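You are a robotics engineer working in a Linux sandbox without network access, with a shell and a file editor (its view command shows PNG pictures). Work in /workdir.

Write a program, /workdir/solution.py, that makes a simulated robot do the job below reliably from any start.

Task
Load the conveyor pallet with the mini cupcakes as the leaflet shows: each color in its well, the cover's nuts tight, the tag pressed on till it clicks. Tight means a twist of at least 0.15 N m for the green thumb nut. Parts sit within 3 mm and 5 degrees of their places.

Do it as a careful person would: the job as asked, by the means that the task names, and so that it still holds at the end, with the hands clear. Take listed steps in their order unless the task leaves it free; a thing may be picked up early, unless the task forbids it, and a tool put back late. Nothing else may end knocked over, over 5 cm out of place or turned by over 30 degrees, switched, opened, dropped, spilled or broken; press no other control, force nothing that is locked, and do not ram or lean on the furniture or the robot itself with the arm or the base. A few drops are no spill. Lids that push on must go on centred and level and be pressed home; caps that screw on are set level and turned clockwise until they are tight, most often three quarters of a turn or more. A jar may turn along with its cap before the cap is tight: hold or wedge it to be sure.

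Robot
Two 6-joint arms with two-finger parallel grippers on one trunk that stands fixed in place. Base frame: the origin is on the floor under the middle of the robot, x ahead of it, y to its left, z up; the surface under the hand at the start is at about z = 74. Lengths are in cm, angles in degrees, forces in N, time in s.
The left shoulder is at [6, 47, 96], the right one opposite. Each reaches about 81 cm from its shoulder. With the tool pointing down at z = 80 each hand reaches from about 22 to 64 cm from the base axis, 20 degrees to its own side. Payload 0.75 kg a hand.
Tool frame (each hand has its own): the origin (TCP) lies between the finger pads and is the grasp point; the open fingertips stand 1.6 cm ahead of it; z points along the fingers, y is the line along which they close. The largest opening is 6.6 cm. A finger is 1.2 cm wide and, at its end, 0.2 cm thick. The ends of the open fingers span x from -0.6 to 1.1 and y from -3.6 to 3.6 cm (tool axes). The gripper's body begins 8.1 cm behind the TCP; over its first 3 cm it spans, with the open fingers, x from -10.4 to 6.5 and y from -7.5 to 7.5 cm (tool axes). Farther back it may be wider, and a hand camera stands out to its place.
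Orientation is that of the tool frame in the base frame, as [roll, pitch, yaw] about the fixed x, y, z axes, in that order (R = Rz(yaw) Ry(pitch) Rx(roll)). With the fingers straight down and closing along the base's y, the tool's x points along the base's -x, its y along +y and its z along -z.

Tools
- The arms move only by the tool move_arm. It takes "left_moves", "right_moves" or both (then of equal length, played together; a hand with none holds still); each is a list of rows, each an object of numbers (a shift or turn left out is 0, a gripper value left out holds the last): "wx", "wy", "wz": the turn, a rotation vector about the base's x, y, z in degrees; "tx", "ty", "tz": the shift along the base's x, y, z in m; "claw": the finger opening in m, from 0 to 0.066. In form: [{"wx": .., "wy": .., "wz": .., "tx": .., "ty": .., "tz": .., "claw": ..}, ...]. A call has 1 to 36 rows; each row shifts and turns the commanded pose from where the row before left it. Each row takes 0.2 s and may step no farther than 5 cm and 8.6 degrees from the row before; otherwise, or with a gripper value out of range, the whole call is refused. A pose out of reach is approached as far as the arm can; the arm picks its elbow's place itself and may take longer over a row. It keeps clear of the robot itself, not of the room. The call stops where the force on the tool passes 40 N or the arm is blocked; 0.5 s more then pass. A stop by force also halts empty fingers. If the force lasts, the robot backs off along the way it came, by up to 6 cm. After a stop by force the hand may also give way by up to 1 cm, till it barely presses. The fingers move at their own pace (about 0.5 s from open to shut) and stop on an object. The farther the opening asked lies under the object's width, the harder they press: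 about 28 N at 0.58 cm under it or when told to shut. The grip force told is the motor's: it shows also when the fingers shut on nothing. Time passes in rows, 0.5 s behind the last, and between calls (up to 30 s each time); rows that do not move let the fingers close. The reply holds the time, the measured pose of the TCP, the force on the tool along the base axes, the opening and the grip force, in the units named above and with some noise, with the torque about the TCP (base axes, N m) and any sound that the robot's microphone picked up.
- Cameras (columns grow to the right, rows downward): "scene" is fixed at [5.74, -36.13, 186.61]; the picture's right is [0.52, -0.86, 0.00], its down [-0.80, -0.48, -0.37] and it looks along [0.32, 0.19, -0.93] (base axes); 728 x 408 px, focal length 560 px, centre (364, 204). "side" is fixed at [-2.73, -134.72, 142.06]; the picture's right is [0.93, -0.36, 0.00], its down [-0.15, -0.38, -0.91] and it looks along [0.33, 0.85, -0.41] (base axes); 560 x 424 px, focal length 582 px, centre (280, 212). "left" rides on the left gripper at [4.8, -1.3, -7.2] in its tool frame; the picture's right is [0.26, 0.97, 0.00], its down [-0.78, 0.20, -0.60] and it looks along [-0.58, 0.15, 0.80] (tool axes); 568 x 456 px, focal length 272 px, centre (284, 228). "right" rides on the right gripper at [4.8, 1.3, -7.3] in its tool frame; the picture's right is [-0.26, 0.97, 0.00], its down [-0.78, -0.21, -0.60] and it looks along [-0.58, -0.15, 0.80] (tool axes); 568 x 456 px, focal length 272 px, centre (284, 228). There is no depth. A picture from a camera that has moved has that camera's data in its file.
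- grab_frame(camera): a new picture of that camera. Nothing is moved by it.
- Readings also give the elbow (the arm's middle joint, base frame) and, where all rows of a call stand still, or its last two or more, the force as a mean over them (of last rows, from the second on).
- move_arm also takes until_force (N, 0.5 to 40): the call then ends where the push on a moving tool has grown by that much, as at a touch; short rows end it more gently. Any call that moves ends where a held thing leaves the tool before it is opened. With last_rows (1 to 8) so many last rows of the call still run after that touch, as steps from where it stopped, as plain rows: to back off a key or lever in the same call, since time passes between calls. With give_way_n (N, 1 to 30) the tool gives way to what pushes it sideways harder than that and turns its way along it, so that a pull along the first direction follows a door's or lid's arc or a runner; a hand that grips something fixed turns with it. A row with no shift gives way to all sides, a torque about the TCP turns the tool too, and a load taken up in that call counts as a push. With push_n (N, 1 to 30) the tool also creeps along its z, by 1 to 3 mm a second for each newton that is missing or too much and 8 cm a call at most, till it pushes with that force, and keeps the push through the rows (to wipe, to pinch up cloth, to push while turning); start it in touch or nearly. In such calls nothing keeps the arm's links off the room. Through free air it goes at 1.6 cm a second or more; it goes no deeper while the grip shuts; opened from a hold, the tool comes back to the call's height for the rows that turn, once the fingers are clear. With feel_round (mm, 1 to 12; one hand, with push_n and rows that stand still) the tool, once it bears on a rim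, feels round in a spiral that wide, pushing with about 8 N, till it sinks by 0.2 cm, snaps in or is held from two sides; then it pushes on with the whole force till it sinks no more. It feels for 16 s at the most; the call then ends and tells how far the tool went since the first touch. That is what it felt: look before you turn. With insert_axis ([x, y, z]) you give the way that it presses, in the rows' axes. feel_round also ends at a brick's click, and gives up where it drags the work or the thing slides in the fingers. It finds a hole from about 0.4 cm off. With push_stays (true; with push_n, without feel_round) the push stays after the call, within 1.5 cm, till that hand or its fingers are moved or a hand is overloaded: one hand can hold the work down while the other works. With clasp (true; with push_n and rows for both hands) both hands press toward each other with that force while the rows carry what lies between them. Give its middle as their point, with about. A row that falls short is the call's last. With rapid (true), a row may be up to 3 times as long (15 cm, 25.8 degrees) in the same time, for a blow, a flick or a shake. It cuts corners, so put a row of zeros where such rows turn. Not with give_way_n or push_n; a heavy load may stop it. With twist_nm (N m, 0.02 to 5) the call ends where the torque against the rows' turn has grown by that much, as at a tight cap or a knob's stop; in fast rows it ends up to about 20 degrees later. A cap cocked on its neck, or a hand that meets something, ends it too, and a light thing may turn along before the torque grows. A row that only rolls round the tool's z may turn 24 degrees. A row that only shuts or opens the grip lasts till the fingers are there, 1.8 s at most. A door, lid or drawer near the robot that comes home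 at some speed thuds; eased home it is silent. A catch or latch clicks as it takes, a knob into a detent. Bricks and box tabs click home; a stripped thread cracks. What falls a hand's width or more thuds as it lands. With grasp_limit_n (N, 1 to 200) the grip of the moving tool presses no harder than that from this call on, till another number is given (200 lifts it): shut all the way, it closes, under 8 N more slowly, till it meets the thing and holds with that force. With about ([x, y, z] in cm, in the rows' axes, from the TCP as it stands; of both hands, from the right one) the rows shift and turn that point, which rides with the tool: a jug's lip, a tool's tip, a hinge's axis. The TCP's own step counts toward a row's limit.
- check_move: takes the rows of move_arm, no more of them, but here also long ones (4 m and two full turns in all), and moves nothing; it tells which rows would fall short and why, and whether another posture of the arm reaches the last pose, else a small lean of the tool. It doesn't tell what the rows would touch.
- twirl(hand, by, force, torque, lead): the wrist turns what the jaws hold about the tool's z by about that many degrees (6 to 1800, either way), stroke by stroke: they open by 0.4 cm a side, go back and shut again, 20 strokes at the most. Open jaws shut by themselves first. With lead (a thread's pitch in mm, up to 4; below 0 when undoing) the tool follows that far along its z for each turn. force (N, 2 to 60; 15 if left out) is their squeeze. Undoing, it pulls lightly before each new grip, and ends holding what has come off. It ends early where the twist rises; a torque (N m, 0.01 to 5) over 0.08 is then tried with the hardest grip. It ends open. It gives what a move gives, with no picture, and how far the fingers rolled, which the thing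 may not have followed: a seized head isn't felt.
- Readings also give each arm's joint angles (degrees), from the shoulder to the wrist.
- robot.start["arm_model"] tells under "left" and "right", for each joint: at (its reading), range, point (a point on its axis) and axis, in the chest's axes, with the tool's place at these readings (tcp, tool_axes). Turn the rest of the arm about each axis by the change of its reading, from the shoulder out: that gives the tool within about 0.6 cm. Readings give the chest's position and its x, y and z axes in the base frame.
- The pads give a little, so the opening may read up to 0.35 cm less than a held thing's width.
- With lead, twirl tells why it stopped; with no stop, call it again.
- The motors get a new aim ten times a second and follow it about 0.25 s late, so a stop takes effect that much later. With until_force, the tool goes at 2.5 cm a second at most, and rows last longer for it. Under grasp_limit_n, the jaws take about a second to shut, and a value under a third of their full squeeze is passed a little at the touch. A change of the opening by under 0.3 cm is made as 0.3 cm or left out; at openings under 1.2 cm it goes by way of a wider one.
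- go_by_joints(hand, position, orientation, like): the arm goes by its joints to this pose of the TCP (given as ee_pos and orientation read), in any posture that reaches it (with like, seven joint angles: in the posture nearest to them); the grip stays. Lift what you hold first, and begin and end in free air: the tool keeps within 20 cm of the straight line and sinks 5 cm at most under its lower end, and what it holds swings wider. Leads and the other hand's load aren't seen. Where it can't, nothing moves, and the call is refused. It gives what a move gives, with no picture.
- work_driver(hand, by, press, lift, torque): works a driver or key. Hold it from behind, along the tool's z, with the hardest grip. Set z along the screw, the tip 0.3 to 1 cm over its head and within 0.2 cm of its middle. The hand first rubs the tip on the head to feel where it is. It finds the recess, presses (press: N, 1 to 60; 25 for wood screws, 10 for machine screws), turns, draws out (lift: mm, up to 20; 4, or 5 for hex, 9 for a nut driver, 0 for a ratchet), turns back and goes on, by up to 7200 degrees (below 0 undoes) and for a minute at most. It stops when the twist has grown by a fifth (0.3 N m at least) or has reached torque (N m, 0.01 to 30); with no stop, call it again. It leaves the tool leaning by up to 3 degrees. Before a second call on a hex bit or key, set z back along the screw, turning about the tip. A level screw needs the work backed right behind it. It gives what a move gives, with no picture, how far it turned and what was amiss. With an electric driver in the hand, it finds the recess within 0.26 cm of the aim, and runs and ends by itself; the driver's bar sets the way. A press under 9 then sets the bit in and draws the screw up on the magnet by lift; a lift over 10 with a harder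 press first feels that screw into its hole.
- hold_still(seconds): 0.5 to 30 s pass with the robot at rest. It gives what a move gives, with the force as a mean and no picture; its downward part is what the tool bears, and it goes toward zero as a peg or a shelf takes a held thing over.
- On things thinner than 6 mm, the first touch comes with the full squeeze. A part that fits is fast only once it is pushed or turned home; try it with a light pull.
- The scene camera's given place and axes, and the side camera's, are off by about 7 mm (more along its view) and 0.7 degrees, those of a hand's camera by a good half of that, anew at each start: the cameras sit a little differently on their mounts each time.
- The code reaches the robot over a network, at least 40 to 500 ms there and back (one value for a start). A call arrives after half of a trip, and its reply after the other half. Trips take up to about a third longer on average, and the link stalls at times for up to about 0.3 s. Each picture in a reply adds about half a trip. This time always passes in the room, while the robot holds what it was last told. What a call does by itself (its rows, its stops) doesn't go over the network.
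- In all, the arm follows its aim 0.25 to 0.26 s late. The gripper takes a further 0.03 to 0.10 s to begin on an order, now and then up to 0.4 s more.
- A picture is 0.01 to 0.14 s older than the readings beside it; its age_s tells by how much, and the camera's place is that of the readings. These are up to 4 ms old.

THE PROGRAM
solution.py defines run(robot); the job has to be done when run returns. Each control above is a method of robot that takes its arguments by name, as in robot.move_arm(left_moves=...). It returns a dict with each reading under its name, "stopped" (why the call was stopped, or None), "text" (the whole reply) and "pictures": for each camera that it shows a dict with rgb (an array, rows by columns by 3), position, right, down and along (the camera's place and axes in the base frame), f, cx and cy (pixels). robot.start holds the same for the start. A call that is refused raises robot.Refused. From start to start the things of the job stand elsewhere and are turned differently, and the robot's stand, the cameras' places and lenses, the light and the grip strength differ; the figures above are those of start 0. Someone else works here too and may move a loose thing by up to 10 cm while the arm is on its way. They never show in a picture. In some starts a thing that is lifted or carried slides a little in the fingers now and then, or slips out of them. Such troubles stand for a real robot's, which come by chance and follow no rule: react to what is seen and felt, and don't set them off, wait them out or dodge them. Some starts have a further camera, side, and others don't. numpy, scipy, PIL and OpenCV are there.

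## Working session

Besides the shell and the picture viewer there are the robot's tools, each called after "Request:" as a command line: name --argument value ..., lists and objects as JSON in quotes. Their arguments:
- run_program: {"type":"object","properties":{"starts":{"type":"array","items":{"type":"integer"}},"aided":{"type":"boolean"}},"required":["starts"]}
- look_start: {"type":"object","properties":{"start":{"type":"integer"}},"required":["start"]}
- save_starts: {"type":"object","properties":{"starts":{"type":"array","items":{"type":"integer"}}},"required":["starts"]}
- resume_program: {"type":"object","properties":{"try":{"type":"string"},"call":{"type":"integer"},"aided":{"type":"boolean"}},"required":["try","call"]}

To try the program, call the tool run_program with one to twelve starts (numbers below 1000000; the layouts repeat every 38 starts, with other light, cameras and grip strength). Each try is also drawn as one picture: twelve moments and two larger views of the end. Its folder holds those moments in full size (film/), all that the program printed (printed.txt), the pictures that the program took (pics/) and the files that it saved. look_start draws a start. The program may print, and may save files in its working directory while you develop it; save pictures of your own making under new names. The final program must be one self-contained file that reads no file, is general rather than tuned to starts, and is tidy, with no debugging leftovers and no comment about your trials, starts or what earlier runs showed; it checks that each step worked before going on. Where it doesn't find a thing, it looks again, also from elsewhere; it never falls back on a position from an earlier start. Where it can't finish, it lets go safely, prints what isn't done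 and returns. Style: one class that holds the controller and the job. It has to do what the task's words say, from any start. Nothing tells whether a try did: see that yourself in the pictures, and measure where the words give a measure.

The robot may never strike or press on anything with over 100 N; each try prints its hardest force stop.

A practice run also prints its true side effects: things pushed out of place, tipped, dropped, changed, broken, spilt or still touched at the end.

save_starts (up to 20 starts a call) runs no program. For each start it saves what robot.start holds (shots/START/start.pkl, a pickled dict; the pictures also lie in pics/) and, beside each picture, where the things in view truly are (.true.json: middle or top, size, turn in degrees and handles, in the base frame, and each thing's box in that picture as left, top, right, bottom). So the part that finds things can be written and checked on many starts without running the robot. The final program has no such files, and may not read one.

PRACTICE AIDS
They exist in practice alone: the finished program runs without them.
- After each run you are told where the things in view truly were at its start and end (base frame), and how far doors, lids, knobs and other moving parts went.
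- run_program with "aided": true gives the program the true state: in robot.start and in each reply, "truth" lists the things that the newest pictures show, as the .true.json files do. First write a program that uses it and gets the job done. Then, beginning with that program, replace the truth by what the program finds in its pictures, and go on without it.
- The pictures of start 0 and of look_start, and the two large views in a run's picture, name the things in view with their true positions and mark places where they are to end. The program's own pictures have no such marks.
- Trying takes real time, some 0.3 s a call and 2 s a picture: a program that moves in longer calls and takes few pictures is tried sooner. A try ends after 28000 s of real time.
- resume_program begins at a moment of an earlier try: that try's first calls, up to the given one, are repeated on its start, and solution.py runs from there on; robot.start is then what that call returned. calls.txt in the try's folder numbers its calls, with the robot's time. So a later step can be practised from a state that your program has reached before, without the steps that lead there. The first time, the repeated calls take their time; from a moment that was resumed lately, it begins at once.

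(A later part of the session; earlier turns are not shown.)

```bash
cd /workdir && sed -n 420,900p solution.py
```

```text
            corners = apply(inv(mount), (piece + [0, opening / 2, 0]) * [1, side, 1])
            cv2.fillConvexPoly(mask, cv2.convexHull(project(picture, corners).round().astype(np.int32)), 1)
    return cv2.dilate(mask, np.ones((9, 9), np.uint8))


def fit_edges(picture, thing, pose, doubt, hidden):
    """Fits a part's edges to the picture, from its expected pose in the camera's axes and that pose's
    covariance. Gives the fitted pose, what the edges tell about it, and how much of them was found."""
    height, width = picture["rgb"].shape[:2]
    planes = {}

    def visible_edges(pose):
        parts = edges_of(thing, inv(pose)[:3, 3])
        names = np.concatenate([[name] * len(points) for name, points, _ in parts])
        points, steps = (np.concatenate([part[k] for part in parts]) for k in (1, 2))
        seen = apply(pose, points)
        pixels = project(picture, seen)
        keep = (seen[:, 2] > 2) & (np.abs(pixels - [width / 2, height / 2]) < [width / 2 - 4, height / 2 - 4]).all(1)
        keep[keep] = ~hidden(points[keep], pixels[keep], pose)
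        names, points, steps, seen, pixels = (a[keep] for a in (names, points, steps, seen, pixels))
        along = project(picture, apply(pose, points + steps / 2)) - project(picture, apply(pose, points - steps / 2))
        length = norm(along, axis=1) + 1e-9
        lens = np.dstack([np.broadcast_to(np.eye(2), (len(seen), 2, 2)), -seen[:, :2] / seen[:, 2:]])
        shift = picture["f"] / seen[:, 2:, None] * lens @ pose[:3, :3]
        for name in set(names) - set(planes):
            planes[name] = tint(picture["rgb"], name)
        return SimpleNamespace(names=names, pixels=pixels, length=length, along=along / length[:, None],
                               out=along[:, ::-1] * [-1, 1] / length[:, None],
                               slope=np.concatenate([shift, np.cross(points[:, None], shift)], 2))

    def read(images, edge, pixels):
        values = np.zeros(pixels.shape[:-1], np.float32)
        for name in set(edge.names):
            values[edge.names == name] = sample(images[name], pixels[edge.names == name])
        return values

    def contrast(inner, outer):
        """What lies behind a white cupcake may be paler than it."""
        return np.maximum(inner - outer, 0.6 * (outer - inner)) if thing.colour == "white" else inner - outer

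    def spread_of(edge, doubt):
        return np.sqrt(np.einsum("nai,ij,naj->n", edge.slope, doubt, edge.slope).mean())

    edge = visible_edges(pose)
    if len(edge.names) < 8:
        return None
    rough = ROUGHNESS.get(thing.kind, 0.0) * picture["f"] / pose[2, 3]
    expected, step, cloud = pose, np.zeros(6), doubt
    chance = np.random.default_rng(0)
    for _ in range(5):
        spread = spread_of(edge, cloud)
        if spread < 1.5:
            break
        blur = np.clip(spread / 5, 1.0, 4.0)
        soft = {name: cv2.GaussianBlur(plane, (0, 0), blur) for name, plane in planes.items()}
        tries = step + chance.multivariate_normal(np.zeros(6), 1.5 * cloud, 3000, check_valid="ignore")
        pixels = edge.pixels[:, None] + (edge.slope @ tries.T).transpose(0, 2, 1)
        reach = 1.3 * blur * edge.out[:, None]
        drop = np.clip(contrast(read(soft, edge, pixels - reach), read(soft, edge, pixels + reach)), -0.05, 0.15)
        score = np.sqrt(edge.length) @ drop
        best = tries[np.argsort(-score)[:12]]
        step, cloud = best[:3].mean(0), 0.5 * np.cov(best.T) + 0.06 * cloud
    pose = expected @ nudge(step)
    firmness = inv(doubt + 1e-10 * np.eye(6))
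    for radius in (7, 5, 3, 3, 2.5):
        radius += round(2 * rough)
        edge = visible_edges(pose)
        if len(edge.names) < 8:
            return None
        offsets = np.arange(-radius - 1, radius + 1.1, 0.5)
        across = edge.pixels[:, None] + offsets[:, None] * edge.out[:, None]
        profile = sum(read(planes, edge, across + k * edge.along[:, None]) for k in (-1, 0, 1)) / 3
        drop, offsets = contrast(profile[:, :-4], profile[:, 4:]), offsets[2:-2]
        peak = np.clip(np.argmax(drop * np.exp(-0.5 * (offsets / radius) ** 2), 1), 1, len(offsets) - 2)
        before, strength, after = (drop[np.arange(len(peak)), peak + k] for k in (-1, 0, 1))
        bend = np.minimum(before - 2 * strength + after, -1e-6)
        miss = offsets[peak] + 0.5 * np.clip(0.5 * (before - after) / bend, -1, 1)
        found = strength > 0.025
        share = np.minimum(edge.length, 8) / max(8, np.minimum(edge.length, 8).sum() / (10 if rough else 40))
        rows = np.c_[np.einsum("na,nai->ni", edge.out, edge.slope), np.ones(len(miss))]
        off = own_step(expected, pose)
        scale, step = max(0.5, rough, radius / 4 - 0.1), np.zeros(7)
        for _ in range(3):
            weight = found * share / (scale ** 2 + (miss - rows @ step) ** 2)
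            info, pull = rows.T @ (weight[:, None] * rows), rows.T @ (weight * miss)
            info[6, 6] += 0.4 ** -2
            step = np.linalg.solve(info + np.pad(firmness, (0, 1)), pull - np.r_[firmness @ off, 0])
        fitted, pose = pose, pose @ nudge(step[:6])
    good = found & (np.abs(miss - rows @ step) < 1.2 + 1.5 * rough)
    return SimpleNamespace(pose=fitted, info=info[:6, :6] - np.outer(info[6, :6], info[6, :6]) / info[6, 6],
                           pull=pull[:6] - info[6, :6] * pull[6] / info[6, 6], surprise=off @ firmness @ off,
                           length=edge.length.sum(), part=edge.length @ good / edge.length.sum())


def own_step(start, goal):
    """The small step, in the start's own axes, that leads to the goal."""
    between = inv(start) @ goal
    return np.r_[between[:3, 3], rot_vector(between)]



# ---------------------------------------------------------------- finding things on the table

CELL = 0.5
GRID = np.stack(np.meshgrid(np.arange(5, 95, CELL), np.arange(-85, 75, CELL), indexing="ij"), -1)
WORK_AREA = (np.abs(GRID - (46, -5)) < (33, 65)).all(-1)


def top_view(picture, eye, image, z):
    """The image as it falls on a plane so high over the table; zero where the camera doesn't see."""
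    pixels = project(picture, apply(inv(eye), np.dstack([GRID, np.full(GRID.shape[:2], TABLE + z)])))
    return cv2.remap(image.astype(np.float32), *np.moveaxis(pixels, -1, 0).astype(np.float32), cv2.INTER_LINEAR)


def cover_up(mask, picture, pose, solids):
    """Marks in the mask what the solids hide; the pose is theirs in the camera's axes."""
    for x, y, half_x, half_y, _, low, high in solids:
        corners = apply(pose, [(x + i * (half_x + 0.5), y + j * (half_y + 0.5), z)
                               for i in (-1, 1) for j in (-1, 1) for z in (low, high)])
        cv2.fillConvexPoly(mask, cv2.convexHull(project(picture, corners).round().astype(np.int32)), 1)


def find_by_outline(picture, eye, mask, thing):
    """The pose on the table at which a large part's outline matches best, in a list that may be empty."""
    layers, whole = [], 0.0
    for name, points, steps in edges_of(thing, 1000 * UP):
        if thing.kind == "cover":           # its ears and its knob show best
            steps = steps * np.where((np.abs(points[:, :1]) > 11) | (points[:, 2:] > 5), 3, 1)
        levels = 2.5 * np.round(points[:, 2] / 2.5) if np.ptp(points[:, 2]) > 2 else 0 * points[:, 2] + points[0, 2]
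        for z in set(levels):
            plane = cv2.GaussianBlur(top_view(picture, eye, tint(picture["rgb"], name), z), (0, 0), 0.8)
            seen = cv2.erode(top_view(picture, eye, 1 - mask, z), np.ones((5, 5))) > 0.99
            rise = np.array(np.gradient(plane)).transpose(1, 2, 0) @ [1, 1j]
            layers.append((np.fft.fft2(seen * rise / np.maximum(np.abs(rise), 0.012)),
                           points[levels == z, :2] @ [1, 1j], steps[levels == z, :2] @ [1j, -1]))
        whole += norm(steps[:, :2], axis=1).sum()
    best = ({"leaflet": 0.8, "cover": 0.52}.get(thing.kind, 0.6) * whole, [])
    for yaw in rad(np.arange(*{"pallet": (0, 360), "leaflet": (-135, -45)}.get(thing.kind, (0, 180)), 3)):
        spectrum = 0
        for rises, places, inward in layers:
            places, pattern = places * np.exp(1j * yaw) / CELL, np.zeros(GRID.shape[:2], complex)
            np.add.at(pattern, (places.real.round().astype(int), places.imag.round().astype(int)), inward)
            spectrum = spectrum + rises * np.fft.fft2(pattern * np.exp(1j * yaw)).conj()
        score = np.fft.ifft2(spectrum).real * WORK_AREA * (thing.kind != "leaflet" or GRID[..., 0] > 45)
        if score.max() > best[0]:
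            best = (score.max(), [upright([*GRID[np.unravel_index(score.argmax(), score.shape)], TABLE], yaw)])
    return best[1]


def find_by_colour(picture, eye, mask, thing):
    """The poses on the table of round patches of a small part's colour and size, the best first."""
    rgb = cv2.GaussianBlur(picture["rgb"].astype(np.float32), (0, 0), 0.7) + 1
    near = (np.abs(GRID - (45, -8)) < (20, 45)).all(-1) & (top_view(picture, eye, 1 - mask, 0) > 0.99)
    table = top_view(picture, eye, rgb, 0)[near]
    if len(table) < 500:
        return []
    rgb /= np.median(table[np.argsort(table.sum(1))[len(table) // 5:len(table) // 2]], 0)
    level, (least, most, *hue) = rgb.mean(2), COLOURS[thing.colour]
    stray = norm(-np.diff(rgb, axis=2) / level[..., None] - hue, axis=2) / (0.03 + 0.05 * least + 0.2 * norm(hue))
    likeness = np.exp(-0.5 * (stray ** 2 + (np.log(level / np.clip(level, least, most)) / 0.2) ** 2)) * (1 - mask)
    radius, z = {"cupcake": (2.0, 3.8), "nut": (1.3, 1.2), "tag": (1.2, 1.3)}[thing.kind]
    away = CELL * norm(np.mgrid[-8:9, -8:9], axis=0)
    disc, around = away < 0.85 * radius, np.abs(away - radius - 1.1) < 0.4
    score = cv2.filter2D(top_view(picture, eye, likeness, z), -1, disc / disc.sum() - 1.5 * around / around.sum())
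    score *= WORK_AREA
    poses = []
    while score.max() > 0.42 and len(poses) < 6:
        distance = norm(GRID - GRID[np.unravel_index(score.argmax(), score.shape)], axis=2)
        weight = np.maximum(score - 0.6 * score.max(), 0) * (distance < radius)
        poses.append(upright([*(GRID * weight[..., None]).sum((0, 1)) / weight.sum(), TABLE]))
        score[distance < 1.6 * radius] = 0
    return poses


# ---------------------------------------------------------------- grips and room for them

def grip_data(tips, pad, width, opening, squeeze):
    """How high over the part's underside the fingers end, and at which x and z of the tool they meet it."""
    return SimpleNamespace(tips=tips, pad=np.array([pad[0], 0, pad[1]]), width=width, opening=opening, squeeze=squeeze)


GRIPS = {
    "nest": grip_data(1.1, (0.3, 0.3), 1.15, 3.0, 200),
    "cover": grip_data(6.32, (0.3, 0.85), 3.05, 4.8, 200),
    "cupcake": grip_data(1.6, (0.3, 0.95), 4.05, 5.8, 4),
    "nut": grip_data(0.4, (0.2, 0.9), 2.6, 3.9, 15),
    "tag": grip_data(0.35, (0.25, 0.9), 2.25, 3.7, 15),
    "stud": grip_data(2.6, (0.3, 0.9), 0.55, 2.4, 200),
}
TIGHT, FIRM = 0.15, 26            # N m on a thumb nut, and N of a grip that can give twice as much
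STROKE, TURN_LEAN, TURN_OPENING = 48, 4, 3.4      # degrees, degrees and cm that leave the fingers room beside the cover
HEADINGS = rad(np.arange(0, 360, 15))
LEANS = np.array([0, 6, 12, 18, 24, 30, 35, 39, 42, 45])
MOST_LEAN = {"nest": 36, "cupcake": 30, "cover": 36, "nut": 0, "tag": 18}      # degrees, when a part is seated


def hold_for(kind, heading, lean):
    """The tool's pose in the axes of a part that it grips."""
    hold = tool_pose((0, 0, 0), heading, rad(lean)) @ frame(-GRIPS[kind].pad)
    return raised(hold, GRIPS[kind].tips - apply(hold, FINGER[0][0])[2])


def hand_points(opening):
    """Points on the fingers, the gripper's body, its camera and the wrist, in the tool's axes."""
    points = []
    for z in np.linspace(TIP, -6.5, 9):
        low, high, thick = (np.interp(z, (-4.3, TIP), ends) for ends in ((-2.8, -0.2), (2.9, 0.8), (2.3, 0.2)))
        points += [((low + high) / 2 + along * (high - low) * part, side * (opening / 2 + out), z)
                   for side in (-1, 1) for part, out in ((0.5, 0), (0.32, thick)) for along in (-1, 0, 1)]
    for *xs, half_y, near, far in ((-2.5, 2.5, 7.5, 7.5, 10.5), (2.5, 6.5, 3.5, 7.2, 11), (-11, -2.5, 3.2, 9.7, 14),
                                   (-4.5, 4.5, 4.5, 14, 23)):
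        points += [(x, y * half_y, -z) for x in np.linspace(*xs, 4) for y in np.linspace(-1, 1, 5) for z in (near, far)]
    return np.array(points)


def footprint(kind):
    if kind == "leaflet":
        return flat_edge(rounded([(-21, 0, 0), (21, 0, 0), (21, 19, 0), (-21, 19, 0)], 1.5), 0)[0]
    outline = {"pallet": PALLET_OUTLINE, "nest": PLATE_OUTLINE, "cover": PLATE_OUTLINE}.get(kind)
    return flat_edge(ring(0, 0, SOLIDS[kind][0][2]) if outline is None else outline, 0)[0][::3]


def gaps(poses, points, obstacles):
    """How near points that ride with the tool come, in any of the poses, to the table, the stand and each obstacle.
    The farther a point is from the fingertips, the less sure its place, and the more room it is given."""
    margins = np.clip(0.08 * norm(points - TIP * UP, axis=1) - 0.25, 0, 0.7)
    points = np.array([apply(pose, points) for pose in poses])
    bulk = np.array([apply(pose, BULK)[:, ::2] for pose in poses])
    found = [(points[..., 2] - TABLE - margins).min(), norm(np.maximum(bulk - STAND, 0), axis=-1).min() - 2.7]
    for kind, pose in obstacles:
        local = apply(inv(pose), points)
        sizes = np.abs(np.array(SOLIDS[kind]))
        near = (np.abs(local[..., :2]) < (sizes[:, :2] + sizes[:, 2:4]).max(0) + 3).all(-1)
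        near &= local[..., 2] < sizes[:, 6].max() + 3
        if near.any():
            found.append((distance_to(SOLIDS[kind], local[near]) - np.broadcast_to(margins, near.shape)[near]).min())
    return np.array(found)


def strain(hand, pose, opening, obstacles):
    """How awkward it is to come to the pose and leave it, straight up or along the fingers; inf if it can't be."""
    poses = [pose, raised(pose, 4), backed(pose, 9), raised(pose, 2), backed(pose, 2), backed(pose, 5)]
    if not all(reachable(hand, pose) for pose in poses[:3]):
        return np.inf
    room = gaps(poses, hand_points(opening), obstacles)
    if room.min() < 0.08:
        return np.inf
    stretch = max(0, norm(wrist_of(pose) - SHOULDER[hand]) - EASY_REACH)
    return 2 * (np.maximum(1.2 - room, 0) ** 2).sum() + stretch ** 2 + (inverse(hand, pose)[5] / rad(110)) ** 2


def lean_cost(lean):
    return lean / 30 + (lean / 25) ** 2


def least_lean(*poses):
    """Roughly the lean that it takes for one hand to reach all these places."""
    return min(max(lean_for(hand, pose) for pose in poses) for hand in HANDS)


def effort(kind, start, goal):
    """Roughly how hard it is to bring a part to its seat; much harder if one hand can't do it alone."""
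    lean = least_lean(start, goal) * (1.7 if kind == "nest" else 1)
    if lean <= 0.9 * MOST_LEAN[kind]:
        return lean_cost(lean)
    if kind in ("nest", "cover"):
        return 10 + lean_cost(lean)
    return 5 + lean_cost(least_lean(start)) + lean_cost(least_lean(goal))


def plan_carry(kind, start, goal, obstacles, seating=False, hands=HANDS, tried=()):
    """The easiest way for a hand to take a part at the start and set it down at the goal, or None.
    A round part may be set down turned by any angle, a plate by half a turn. It shuns headings tried in vain."""
    lengthwise = rad([0, 180])
    firsts = {"nest": lengthwise, "stud": HEADINGS[np.abs(np.sin(HEADINGS)) > 0.7]}.get(kind, HEADINGS)
    lasts = lengthwise if kind == "nut" and seating else firsts
    period = {"nest": np.pi, "cover": np.pi, "stud": 2 * np.pi}.get(kind)
    opening, best = GRIPS[kind].opening, SimpleNamespace(cost=np.inf)
    for lean in LEANS[LEANS <= (MOST_LEAN[kind] if seating else 90)]:
        for hand in hands:
            if lean_cost(lean) > best.cost or lean < max(lean_for(hand, start), lean_for(hand, goal)) - 8:
                continue
            taking = [strain(hand, start @ hold_for(kind, first, lean), opening, obstacles + [(kind, start)])
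                      + 0.8 * sum(max(0, np.cos(yaw_of(start) + first - heading)) ** 4 for heading in tried)
                      for first in firsts]
            for last in lasts if min(taking) < np.inf else ():
                setting = lean_cost(lean) + strain(hand, goal @ hold_for(kind, last, lean), opening, obstacles)
                for first, cost in zip(firsts, np.add(taking, setting)):
                    if cost < best.cost and not (period and abs(wrap(last - first, period)) > 0.01):
                        best = SimpleNamespace(cost=cost, hand=hand, hold=hold_for(kind, first, lean),
                                               turn=upright((0, 0, 0), last - first))
    return best if best.cost < np.inf else None


def sweep_gap(pallet, shift, points):
    """How near the pallet comes to each point as it slides by the shift."""
    places = points - np.linspace(0, 1, 9)[:, None, None] * shift
    return distance_to([(0, 0, 16, 7.8, 1.2, -9, 9)], apply(inv(pallet), places)).min(0)

# ---------------------------------------------------------------- the controller and the job

class PalletLoader:
    """Keeps one estimate of the arms' errors and of where all things are, and does the job with it."""

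    def __init__(self, robot):
        self.robot, self.reply = robot, robot.start
        self.state, self.doubt = np.zeros(0), np.zeros((0, 0))
        self.arms, self.cameras = {}, {}
        for hand in HANDS:
            joints = read_joints(hand, robot.start)
            tool = forward(hand, joints)[0]
            errors = self.add_state(rad(np.r_[DRIFT, [2.0] * 6, 0, 0.1, 0.15, 0.6, 0.6, 0, 0, 0, 0, 0.3, 0.3, 0]))
            self.arms[hand] = SimpleNamespace(joints=joints, command=tool, errors=errors, lag=np.zeros(6),
                                              push=0.0, parked=False,
                                              fingers=self.add_thing("fingers", np.eye(4), [0.03] * 3 + [0] * 3, hand))
            self.cameras[hand] = self.add_thing("camera", inv(tool) @ self.camera_pose(robot.start["pictures"][hand]),
                                                np.r_[0.3, 0.3, 0.5, rad([0.5] * 3)], hand)
        for name in set(robot.start["pictures"]) - set(HANDS):
            self.cameras[name] = self.add_thing("camera", self.camera_pose(robot.start["pictures"][name]),
                                                np.r_[0.7, 0.7, 1.2, rad([0.8] * 3)])
        self.pallet, self.leaflet = (self.add_thing(kind, None, np.zeros(6)) for kind in ("pallet", "leaflet"))
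        self.load = [self.add_thing(seat.kind, None, np.zeros(6), seat=seat) for step in STEPS for seat in step]
        self.nest, self.cover = (part for part in self.load if not part.colour)
        self.parts = [self.nest, self.pallet, self.leaflet, self.cover] + [part for part in self.load if part.colour]
        self.table = self.workplace = self.taken_from = self.hold = None
        self.clicked = False

    # ------------------------------------------------------------ the estimate

    @staticmethod
    def camera_pose(picture):
        axes = np.stack([picture["right"], picture["down"], picture["along"]], 1)
        return frame(picture["position"], Rotation.from_matrix(axes).as_matrix())

    @property
    def things(self):
        """The parts whose places are known."""
        return [part for part in self.parts if part.base is not None]

    def add_state(self, spread):
        at = slice(len(self.state), len(self.state) + len(spread))
        self.state, self.doubt = np.pad(self.state, (0, len(spread))), np.pad(self.doubt, (0, len(spread)))
        self.doubt[at, at] = np.diag(np.square(spread))
        return at

    def add_thing(self, kind, base, spread, parent=None, seat=None):
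        return SimpleNamespace(at=self.add_state(spread), kind=kind, parent=parent, base=base,
                               seat=seat, colour=seat and seat.colour, done=False, tried=[])

    def joint_errors(self, hand, joints):
        """How a joint's true angle hangs on the arm's errors: drift, offset, sag and play."""
        torques = gravity_torques(hand, joints)
        return np.hstack([np.eye(6), np.eye(6), np.diag(torques), np.diag(np.tanh(torques / 0.05))])

    def locate(self, what):
        """The pose of a hand's tool or of a thing, and its twist for each number of the state."""
        slope = np.zeros((6, len(self.state)))
        if what is None:
            return np.eye(4), slope
        if isinstance(what, str):
            arm = self.arms[what]
            errors = self.joint_errors(what, arm.joints)
            pose, axes, points = forward(what, arm.joints + errors @ self.state[arm.errors])
            slope[:, arm.errors] = np.vstack([np.cross(points, axes).T, axes.T]) @ errors
            return pose, slope
        pose, slope = self.locate(what.parent)
        pose = pose @ what.base @ nudge(self.state[what.at])
        slope[:, what.at] = twists(pose)
        return pose, slope

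    def pose(self, what):
        return self.locate(what)[0]

    def relation(self, thing, other):
        """The thing's pose in the other's axes, and its step in its own axes for each number of the state."""
        (pose, slope), (other_pose, other_slope) = self.locate(thing), self.locate(other)
        return inv(other_pose) @ pose, inv(twists(pose)) @ (slope - other_slope)

    def attach(self, thing, parent, spread, base=None):
        """From now on the thing rides with the parent: where it is, or anew at the given base."""
        change = np.eye(len(self.state))
        thing.base, change[thing.at] = self.relation(thing, parent) if base is None else (base, 0)
        self.doubt = change @ self.doubt @ change.T
        thing.parent = parent
        self.state[thing.at] = 0
        self.loosen(thing, spread)

    def loosen(self, thing, spread):
        self.doubt[thing.at, thing.at] += np.diag(np.square(spread))

    def take_readings(self, reply):
        self.reply = reply
        self.clicked |= any(sound in str(reply.get("heard")) for sound in ("snap", "click"))
        for hand, arm in self.arms.items():
            joints = read_joints(hand, reply)
            kept = np.exp(-norm(joints - arm.joints) / rad(40))
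            arm.joints = joints
            drift = slice(arm.errors.start, arm.errors.start + 6)
            self.state[drift] *= kept
            self.doubt[drift] *= kept
            self.doubt[:, drift] *= kept
            self.doubt[drift, drift] += (1 - kept ** 2) * np.diag(rad(DRIFT) ** 2)
        return reply

    def opening(self, hand):
        return self.reply[hand + "_grip_width"]

    # ------------------------------------------------------------ looking

    def grab(self, camera):
        return self.robot.grab_frame(camera=camera)["pictures"][camera]

    def look(self, camera, *things):
        """Corrects the estimate by a new picture, and tells for each thing whether it was seen."""
        picture = self.grab(camera)
        return [self.observe(camera, picture, thing) for thing in things]

    def blind_spots(self, camera, picture):
        if camera in HANDS:
            return finger_mask(picture, self.relation(self.cameras[camera], camera)[0], self.opening(camera))
        return np.zeros(picture["rgb"].shape[:2], np.uint8)

    def observe(self, camera, picture, thing):
        lens = self.cameras[camera]
        mask, eye_pose = self.blind_spots(camera, picture), self.pose(lens)
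        others = [(other.kind, inv(self.pose(other))) for other in self.things if other is not thing]

        def hidden(points, pixels, pose):
            if thing.kind == "fingers":
                return np.zeros(len(points), bool)
            return (mask[tuple(pixels.round().astype(int).T[::-1])] > 0) | obscured(
                thing, apply(eye_pose @ pose, points), eye_pose[:3, 3], others)

        pose, _, doubt = self.sighting(thing, lens)
        fit = fit_edges(picture, thing, pose, doubt, hidden)
        for slack in (SLACK_HELD, SLACK_SLID) if thing.parent in HANDS else (SLACK_RESTING,):
            if fit is None or fit.part > 0.8 and fit.surprise < 20:
                break
            moved = fit_edges(picture, thing, pose, doubt + np.diag(slack ** 2), hidden)
            to_beat = max(0.7, fit.part + (0.1 if fit.surprise < 20 else -0.02))
            if moved and moved.part > to_beat and moved.surprise < 20:
                self.loosen(thing, slack)
                fit = moved
                break
        if fit is None or fit.length < 25:
            return None
        if fit.part < 0.6 or fit.surprise > 25:
            return False
        self.correct(thing, lens, fit.pose, fit.info, fit.pull)
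        return True

    def sighting(self, thing, lens):
        """The thing's relation to a camera, and the covariance of that pose in one picture."""
        pose, slope = self.relation(thing, lens)
        shake = inv(twists(pose)) * np.r_[[0.01] * 3, rad([0.03] * 3)]
        return pose, slope, slope @ self.doubt @ slope.T + shake @ shake.T

    def correct(self, thing, lens, seen, info, pull):
        """Takes in a measurement of the thing's pose in the camera's axes, given as normal equations at seen."""
        before = self.state.copy()
        for _ in range(3):
            pose, slope, doubt = self.sighting(thing, lens)
            gain = self.doubt @ slope.T @ inv(np.eye(6) + info @ doubt)
            self.state = before + gain @ (pull - info @ (own_step(seen, pose) + slope @ (before - self.state)))
        self.doubt -= gain @ info @ slope @ self.doubt
        self.doubt = (self.doubt + self.doubt.T) / 2

    # ------------------------------------------------------------ moving

    def joints_for(self, hand, pose):
        """The joint readings at which the tool truly has this pose."""
        joints = inverse(hand, pose)
        return joints - self.joint_errors(hand, joints) @ self.state[self.arms[hand].errors]

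    def play(self, rows, **options):
        """Plays rows for one hand or both. A stop that wasn't asked for ends the step that is under way."""
        for first in range(0, max(map(len, rows.values())), 36):
            moves = {hand + "_moves": own[first:first + 36] for hand, own in rows.items()}
            reply = self.take_readings(self.robot.move_arm(**moves, **options))
            if reply["stopped"]:
                for hand in rows:
```

```bash
cd /workdir && sed -n 900,1290p solution.py
```

```text
                for hand in rows:
                    self.arms[hand].command = forward(hand, self.arms[hand].joints)[0]
                if "twist_nm" not in options or "torque" not in reply["stopped"]:
                    raise RuntimeError(reply["stopped"])
        return reply

    def lead(self, hand, joints, way):
        """How far the command has to be ahead of each joint, for its load and for its friction on the given way."""
        torques = gravity_torques(hand, joints) + self.arms[hand].push * jacobian(hand, joints)[2] / 100
        return self.arms[hand].lag - SAG * torques + way * (FRICTION + LOAD_FRICTION * np.abs(torques))

    def follow(self, paths, free=False, **options):
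        """Moves each hand along its path. A joint's command leads it by its friction and lets it rest at the end;
        in free air the lead is corrected by where the joint ends."""
        steps, ends = {}, {}
        for hand, poses in paths.items():
            arm = self.arms[hand]
            aim, way, commands = arm.joints.copy(), np.zeros(6), []
            shift = arm.joints - self.joints_for(hand, self.pose(hand))
            for pose in poses:
                joints = self.joints_for(hand, pose) + shift
                due = np.abs(joints - aim) > rad(0.03)
                way[due], aim[due] = np.sign(joints - aim)[due], joints[due]
                commands.append(aim + self.lead(hand, aim, way))
            commands += [commands[-1]] * 2 + [aim + self.lead(hand, aim, 0.0)]
            commands = [arm.command] + [forward(hand, joints)[0] for joints in commands]
            steps[hand] = np.array([pose_error(*pair) for pair in zip(commands[1:], commands)])
            arm.command, arm.parked, ends[hand] = commands[-1], False, (aim, np.abs(way))
        counts = np.ceil(np.max([np.maximum(norm(own[:, :3], axis=1) / 4.9, norm(own[:, 3:], axis=1) / rad(8.5))
                                 for own in steps.values()], 0).clip(1)).astype(int)
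        reply = self.play({hand: [row_of(step) for step in np.repeat(own / counts[:, None], counts, 0)]
                           for hand, own in steps.items()}, **options)
        for hand, (aim, moved) in ends.items():
            self.arms[hand].lag += 0.35 * free * moved * np.clip(aim - self.arms[hand].joints, -0.006, 0.006)
        return reply

    def move(self, hand, *goals, step=3.0, free=True, **options):
        poses = [self.pose(hand)]
        for goal in goals:
            poses += path_between(hand, poses[-1], goal, step)
        return self.follow({hand: poses[1:]}, free, **options)

    def settle(self, hand, goal, within, tries=3):
        for _ in range(tries):
            error = pose_error(goal, self.pose(hand))
            if norm(error[:3]) < within and norm(error[3:]) < within / 12:
                break
            self.move(hand, goal, step=1.0)
        if norm(pose_error(goal, self.pose(hand))[:3]) > 0.9:
            raise RuntimeError(f"the {hand} hand doesn't get to its place")

    def resume_control(self, hand):
        """In free air, gives the arm an outright command for where it is, so that later rows add to a known one."""
        arm = self.arms[hand]
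        arm.command = forward(hand, arm.joints + self.lead(hand, arm.joints, 0.0))[0]
        self.take_readings(self.robot.go_by_joints(
            hand=hand, position=arm.command[:3, 3].tolist(), like=list(self.reply[hand + "_joint angles"]),
            orientation=Rotation.from_matrix(arm.command[:3, :3]).as_euler("xyz", degrees=True).tolist()))

    def grip(self, hand, width, **options):
        """Opens or shuts the fingers, and waits till they are there or stand."""
        self.play({hand: [{"claw": width / 100}]}, **options)
        before = width
        for _ in range(5):
            if abs(self.opening(hand) - before) > 0.15:
                before = self.opening(hand)
                self.play({hand: [{}]})

    def held_by(self, hand):
        return next((thing for thing in self.things if thing.parent == hand), None)

    def obstacles(self, *without):
        return [(thing.kind, self.pose(thing)) for thing in self.things
                if thing.parent not in HANDS and thing not in without]

    def in_way_of(self, hand):
        return self.obstacles() + [("hand", self.pose(OTHER[hand]))]

    def travel(self, hand, goal):
        """Goes to the goal, up, over and down, as low as is clear of everything."""
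        start, held = self.pose(hand), self.held_by(hand)
        points, obstacles = hand_points(self.opening(hand)), self.in_way_of(hand)
        if held:
            points = np.vstack([points, apply(self.relation(held, hand)[0], footprint(held.kind))])
        for height in np.arange(min(start[2, 3], goal[2, 3]), 112, 1.5):
            over = [raised(pose, max(0, height - pose[2, 3])) for pose in (start, goal)]
            if gaps(over[:1] + path_between(hand, *over, 2.0), points, obstacles).min() > (2.8 if held else 1.5):
                stops = [pose for pose, end in zip(over, (start, goal)) if pose[2, 3] > end[2, 3]]
                return self.move(hand, *stops, goal, step=2.5 if held else 4.0)
        raise RuntimeError(f"the {hand} hand has no clear way")

    def park(self, *hands):
        """Takes the hands back over the robot's own stand, out of the cameras' and each other's way."""
        for hand in hands:
            if not self.arms[hand].parked:
                self.travel(hand, PARKED[hand])
                self.arms[hand].parked = True

    def aim_camera(self, hand, target, distance, least_lean=0, roll=0, swings=(0, -25, 25, -50, 50)):
        """Goes to a free pose from which the hand's camera has the target so far away, clear of the fingers.
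        Tells whether there is one."""
        ray = self.relation(self.cameras[hand], hand)[0] @ [*(distance * np.array([0, -0.4, 0.92])), 1]
        for lean in range(least_lean, 66, 4):
            for swing in swings:
                turn = tool_pose((0, 0, 0), bearing(hand, target) + rad(swing), rad(lean))[:3, :3] @ rot_z(rad(roll))
                pose = frame(target - turn @ ray[:3], turn)
                if reachable(hand, pose, 0.3) and gaps([pose], hand_points(OPEN), self.in_way_of(hand)).min() > 3:
                    self.travel(hand, pose)
                    return True
        return False

    # ------------------------------------------------------------ finding the parts

    def over_pallet(self, part, pose):
        return part.seat is not None and self.pallet.base is not None and distance_to(
            SOLIDS["pallet"][:1], apply(inv(self.pose(self.pallet)), [[*pose[:2, 3], TABLE + 0.5]]))[0] < 0

    def propped(self, part, pose):
        """Whether a part that is seen at this pose must have fallen onto something."""
        under = [apply(inv(pose) @ place, footprint(kind)) + 0.2 * UP for kind, place in self.obstacles(part)]
        return self.over_pallet(part, pose) or part in (self.nest, self.cover) and any(
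            distance_to(SOLIDS[part.kind], points).min() < -0.1 for points in under)

    def spot(self, part, camera, picture, poses):
        """Confirms the part where it was, or else finds it anew at one of the poses. Tells whether it is seen."""
        lens = self.cameras[camera]
        twins = [self.pose(other) for other in self.things if other is not part and name_of(other) == name_of(part)]
        poses = [pose for pose in poses if all(norm((pose - twin)[:2, 3]) > 2 for twin in twins)]
        if part.base is not None and any(norm((pose - self.pose(part))[:2, 3]) < 1.5 for pose in poses):
            if self.observe(camera, picture, part):
                return True
        for pose in poses:
            kept, high = (self.state.copy(), self.doubt.copy(), part.base), self.propped(part, pose)
            self.attach(part, None, np.r_[5, 5, 0.01, rad([0.1, 0.1, 10])] + high * SLACK_FALLEN, pose)
            seen = self.relation(part, lens)[0]
            ray = np.r_[inv(seen)[:3, 3] / norm(seen[:3, 3]), 0, 0, 0]
            info = (np.diag([1, 1, 1, 0, 0, 130]) - np.outer(ray, ray)) / 0.4 ** 2
            if high:
                part.base = pose @ frame(ray[:3] / ray[2] * 1.5)
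                seen = self.relation(part, lens)[0]
            self.correct(part, lens, seen, info, np.zeros(6))
            if self.observe(camera, picture, part):
                return True
            self.state, self.doubt, part.base = kept
        return False

    def search(self, camera, parts, on_pallet=False):
        """Looks for the parts on the table, or on the pallet too, and gives those that the picture doesn't show."""
        picture, unseen = self.grab(camera), []
        mask, lens = self.blind_spots(camera, picture), self.cameras[camera]
        for part in self.parts:
            if part in parts:
                find = find_by_colour if part.colour else find_by_outline
                if not self.spot(part, camera, picture, find(picture, self.pose(lens), mask, part)):
                    unseen.append(part)
            bare = not part.colour and part.parent is None and not (on_pallet and part is self.pallet)
            if part.base is not None and (bare or part is self.cover):
                cover_up(mask, picture, self.relation(part, lens)[0], SOLIDS[part.kind])
        return unseen

    def recheck(self, part):
        """Looks closely at a part that was left on the pallet, and forgets its place if it isn't there."""
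        for hand in sorted(HANDS, key=lambda hand: away(hand, self.pose(part))):
            self.grip(hand, OPEN)
            seen = any(self.look(hand, *self.marks(), part)[-1]
                       for lean in (10, 30) if self.aim_camera(hand, self.pose(part)[:3, 3], 24, lean))
            self.park(hand)
            if seen:
                return
        part.parent = part.base = None

    def survey(self):
        """Finds all that isn't seated: with the fixed cameras, and then with the hands' own."""
        self.park(*HANDS)
        for part in self.load:
            if part.parent and not part.done:
                self.recheck(part)
        unseen = [part for part in self.parts if part.parent is None]
        for camera in sorted(set(self.cameras) - set(HANDS)):
            unseen = unseen and self.search(camera, unseen)
        for hand in HANDS:
            for x, y in ((33, 12), (52, 8), (52, 32), (35, 40)):
                if unseen and self.aim_camera(hand, np.array([x, y * SIDE[hand], TABLE]), 34, 10):
                    unseen = self.search(hand, unseen)
            if unseen and self.pallet.base is not None and self.aim_camera(hand, self.pose(self.pallet)[:3, 3], 30, 5):
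                unseen = self.search(hand, unseen, on_pallet=True)
            self.park(hand)
        lost = [name_of(part) for part in self.parts if part.base is None and part is not self.leaflet]
        if lost:
            raise RuntimeError("can't find the " + ", the ".join(lost))
        if self.table is None:
            known = np.vstack([apply(pose, footprint(kind)) for kind, pose in self.obstacles()])
            self.table = known[:, :2].min(0), known[:, :2].max(0)

    def calibrate(self, hand):
        """Shows the pallet to the hand's camera from several sides, and the fingertips before it.
        That tells the errors of the arm and of the camera."""
        target = min(apply(self.pose(self.pallet), [(9, -2, PALLET_TOP), (-9, -2, PALLET_TOP)]),
                     key=lambda place: norm(place - SHOULDER[hand]))
        views = ((34, 15, 0), (27, 10, 65), (27, 10, -65), (27, 35, 0), (22, -5, 0))
        self.park(OTHER[hand])
        self.grip(hand, OPEN)
        seen = [self.look(hand, self.pallet, self.arms[hand].fingers)[0]
                for view in views if self.aim_camera(hand, target, *view)]
        if seen.count(True) < 3:
            raise RuntimeError(f"the {hand} camera doesn't find the pallet")

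    def expect(self, hand, *things):
        for thing, seen in zip(things, self.look(hand, *things)):
            if not seen:
                raise RuntimeError(f"the {name_of(thing)} isn't where it should be")

    # ------------------------------------------------------------ taking and setting down

    def guide_to(self, thing):
        """What shows a hand above the thing where it is: the clear cover doesn't show against the pallet."""
        return self.pallet if thing is self.cover and self.over_pallet(thing, self.pose(thing)) else thing

    def reach_for(self, hand, thing, hold, opening):
        """Brings the open fingers round a thing, looking on the way."""
        self.grip(hand, opening)
        self.travel(hand, backed(self.pose(thing) @ hold, 9))
        for back in (4.5, 0):
            self.expect(hand, self.guide_to(thing))
            self.move(hand, backed(self.pose(thing) @ hold, back), step=1.5)
        self.expect(hand, self.guide_to(thing))
        self.settle(hand, self.pose(thing) @ hold, 0.1)

    def holds(self, hand, kind):
        return abs(self.opening(hand) - GRIPS[kind].width) < 0.4 and self.reply[hand + "_grasp_force"] > 1

    def close_on(self, hand, kind):
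        self.grip(hand, 0, grasp_limit_n=GRIPS[kind].squeeze)
        if not self.holds(hand, kind):
            raise RuntimeError(f"the {hand} hand has no hold of the {kind}")

    def take(self, part, plan):
        hand = plan.hand
        part.tried.append(yaw_of(self.pose(part) @ plan.hold) + np.pi)
        self.park(OTHER[hand])
        self.reach_for(hand, part, plan.hold, GRIPS[part.kind].opening)
        self.close_on(hand, part.kind)
        self.taken_from, self.hold = (part.parent, self.relation(part, part.parent)[0]), plan.hold
        self.attach(part, hand, np.r_[0.15, 0.15, 0.05, rad([1.2, 1.2, 2])])
        self.move(hand, raised(self.pose(hand), 3), step=1.0)
        if self.guide_to(part) is part:
            self.watch(hand)
        if self.relation(part, hand)[0][2, 3] > inv(plan.hold)[2, 3] + 0.6:
            raise RuntimeError(f"the {name_of(part)} has slid down in the fingers")

    def check_hold(self, hand):
        part = self.held_by(hand)
        if not self.holds(hand, part.kind):
            raise RuntimeError(f"the {name_of(part)} has left the fingers")
        self.loosen(part, np.r_[0.03, 0.03, 0.03, rad([0.3, 0.3, 0.3])])
        return part

    def watch(self, hand, *marks):
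        """Checks how the held part lies in the fingers. Tells whether the picture shows one of the marks, too."""
        part = self.check_hold(hand)
        *shown, held = self.look(hand, *marks, part)
        if held is False:
            raise RuntimeError(f"the {name_of(part)} has shifted in the fingers")
        return any(shown)

    def marks(self):
        """What shows where the pallet is."""
        return [self.pallet] + [self.nest] * (self.nest.done and not self.cover.done)

    def tool_for(self, hand, parent, place, height=0.0):
        """The tool's pose at which the held part is so high over a place, given in the parent's axes."""
        part = self.held_by(hand)
        held = self.relation(part, hand)[0]
        if part.colour:                     # the tilt of a small part shows too badly to be made up for
            held[:3, :3] = self.hold[:3, :3].T
        return self.pose(parent) @ raised(place, height) @ inv(held)

    def height_of(self, hand):
        """Looks how high the held part is over its seat."""
        part = self.held_by(hand)
        self.watch(hand, self.pallet)
        return self.relation(part, self.pallet)[0][2, 3] - SEAT[part.kind]

    def hover(self, hand, parent, place, high, low):
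        """Carries the held part over the place, and brings it down by sight to just above it."""
        marks = self.marks() if parent else []
        self.travel(hand, self.tool_for(hand, parent, place, high))
        if not self.watch(hand, *marks) and marks:
            raise RuntimeError("the pallet isn't where it should be")
        self.move(hand, self.tool_for(hand, parent, place, low), step=1.2)
        self.watch(hand, *marks)
        self.settle(hand, self.tool_for(hand, parent, place, low), 0.07)

    def lower(self, hand, parent, place, height):
        self.move(hand, self.tool_for(hand, parent, place, height), step=0.5, free=False)

    def wiggle_on(self, hand, place, top, sunk, height, twist=0.0, deepest=0.65):
        """Lowers the held part in a small spiral till it has sunk so far over the studs, whose tops are so high over
        its place. height(hand) looks how high the part is. What the hand drifts as it presses is allowed for in the
        next try."""
        part, aim = self.held_by(hand), place
        spiral = [upright((radius * np.cos(k * np.pi / 4), radius * np.sin(k * np.pi / 4), top - 0.2 - 0.021 * k),
                          twist * radius * np.sin(k * np.pi / 2.7))
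                  for k in range(21) for radius in [0.16 * min(1, k / 6, (21 - k) / 4)]] + [frame(UP * (top - deepest))]
        for _ in range(3):
            self.settle(hand, self.tool_for(hand, self.pallet, place, top + 0.35), 0.07, 4)
            height(hand)
            self.move(hand, *(self.tool_for(hand, self.pallet, aim @ step) for step in spiral), step=0.5, free=False)
            depth = top - height(hand)
            drift = (self.relation(part, self.pallet)[0] - place)[:3, 3] * (1, 1, 0)
            if depth > sunk + 0.5 * max(0, norm(drift) - 0.15):
                return
            aim = frame(-np.clip(0.6 * drift, -0.15, 0.15)) @ aim
        raise RuntimeError(f"the {name_of(part)} doesn't go on")

    def let_go(self, hand, parent, place, spread):
        part = self.held_by(hand)
        self.grip(hand, GRIPS[part.kind].opening)
        self.attach(part, parent, spread, place)

    def rise(self, hand, by=5.0):
        self.move(hand, raised(self.pose(hand), by), step=1.5)

    def off_seat(self, part):
        return norm((self.pose(part) - self.seat_of(part))[:3, 3])

    def check_seat(self, hand, part, within):
        if not self.look(hand, *self.marks(), part)[-1] or self.off_seat(part) > within:
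            raise RuntimeError(f"the {name_of(part)} doesn't sit in its place")

    def set_down(self, hand, parent, place):
        part = self.held_by(hand)
        self.hover(hand, parent, place, 5.0 if parent else 3.0, 1.7)
        self.lower(hand, parent, place, 0.0)
        self.let_go(hand, parent, place, np.r_[0.25, 0.25, 0.15 if parent else 0.02, rad([1.5, 1.5, 1.5])])
        self.rise(hand)
        self.expect(hand, part)

    # ------------------------------------------------------------ making room

    def seat_of(self, part, shift=(0, 0, 0)):
        return frame(shift) @ self.pose(self.pallet) @ part.seat.pose

    def over_seat(self, part):
        return part.parent is self.pallet and norm((self.pose(part) - self.seat_of(part))[:2, 3]) < 0.4

    def loose_parts(self):
        return [part for part in self.load if part.parent is None]

    def pair_up(self, shift=(0, 0, 0)):
        """Gives each of two like parts the seat that suits it better."""
        for pair in combinations(self.loose_parts(), 2):
            if pair[0].colour and pair[0].colour == pair[1].colour:
                kept, swapped = (sum(effort(part.kind, self.pose(part), self.seat_of(owner, shift))
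                                     for part, owner in zip(pair, owners)) for owners in (pair, pair[::-1]))
                if swapped < kept - 0.1:
                    pair[0].seat, pair[1].seat = pair[1].seat, pair[0].seat

    def put_aside(self, part, shift=(0, 0, 0), in_the_way=lambda kind, pose: False):
        """Moves a small part to a free spot from which its seat is easy to reach. Tells whether it could."""
        start, obstacles, radius = self.pose(part), self.obstacles(part), SOLIDS[part.kind][0][2]
        xs, ys = (np.arange(low + radius, high - radius, 1.5) for low, high in zip(*self.table))
        places = np.array([(x, y, TABLE) for x in xs for y in ys])
        room = np.min([sweep_gap(self.pose(self.pallet), shift, places), norm(places - start[:3, 3], axis=1)] + [
            distance_to(SOLIDS[kind], apply(inv(pose), places + UP)) for kind, pose in obstacles], 0) - radius
        seat, tried = self.seat_of(part, shift), []

        def cost(place, gap):
            spot = upright(place)
            return (lean_cost(least_lean(start, spot)) + 2 * effort(part.kind, spot, seat)
                    + 0.15 * max(0, 5.5 - gap) ** 2 + 0.02 * norm(place - start[:3, 3])
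                    + 0.2 * max(0, away(nearest_hand(spot), spot) - 54))

        for place, _ in sorted(zip(places[room > 2.4], room[room > 2.4]), key=lambda spot: cost(*spot)):
            untried = len(tried) < 20 and all(norm(place - old) > 4 for old in tried)
            if untried and not in_the_way(part.kind, upright(place)):
                tried.append(place)
                plan = plan_carry(part.kind, start, upright(place), obstacles, tried=part.tried)
                if plan:
                    self.take(part, plan)
                    self.set_down(plan.hand, None, upright(place) @ plan.turn)
                    part.tried.clear()
                    return True
        return False

    def fetch(self, part):
        """Takes the part so that it can be seated; gives the hand and the part's place on the pallet."""
        for _ in range(3):
            plan = plan_carry(part.kind, self.pose(part), self.seat_of(part), self.obstacles(part),
                              seating=True, tried=part.tried)
            if plan:
```

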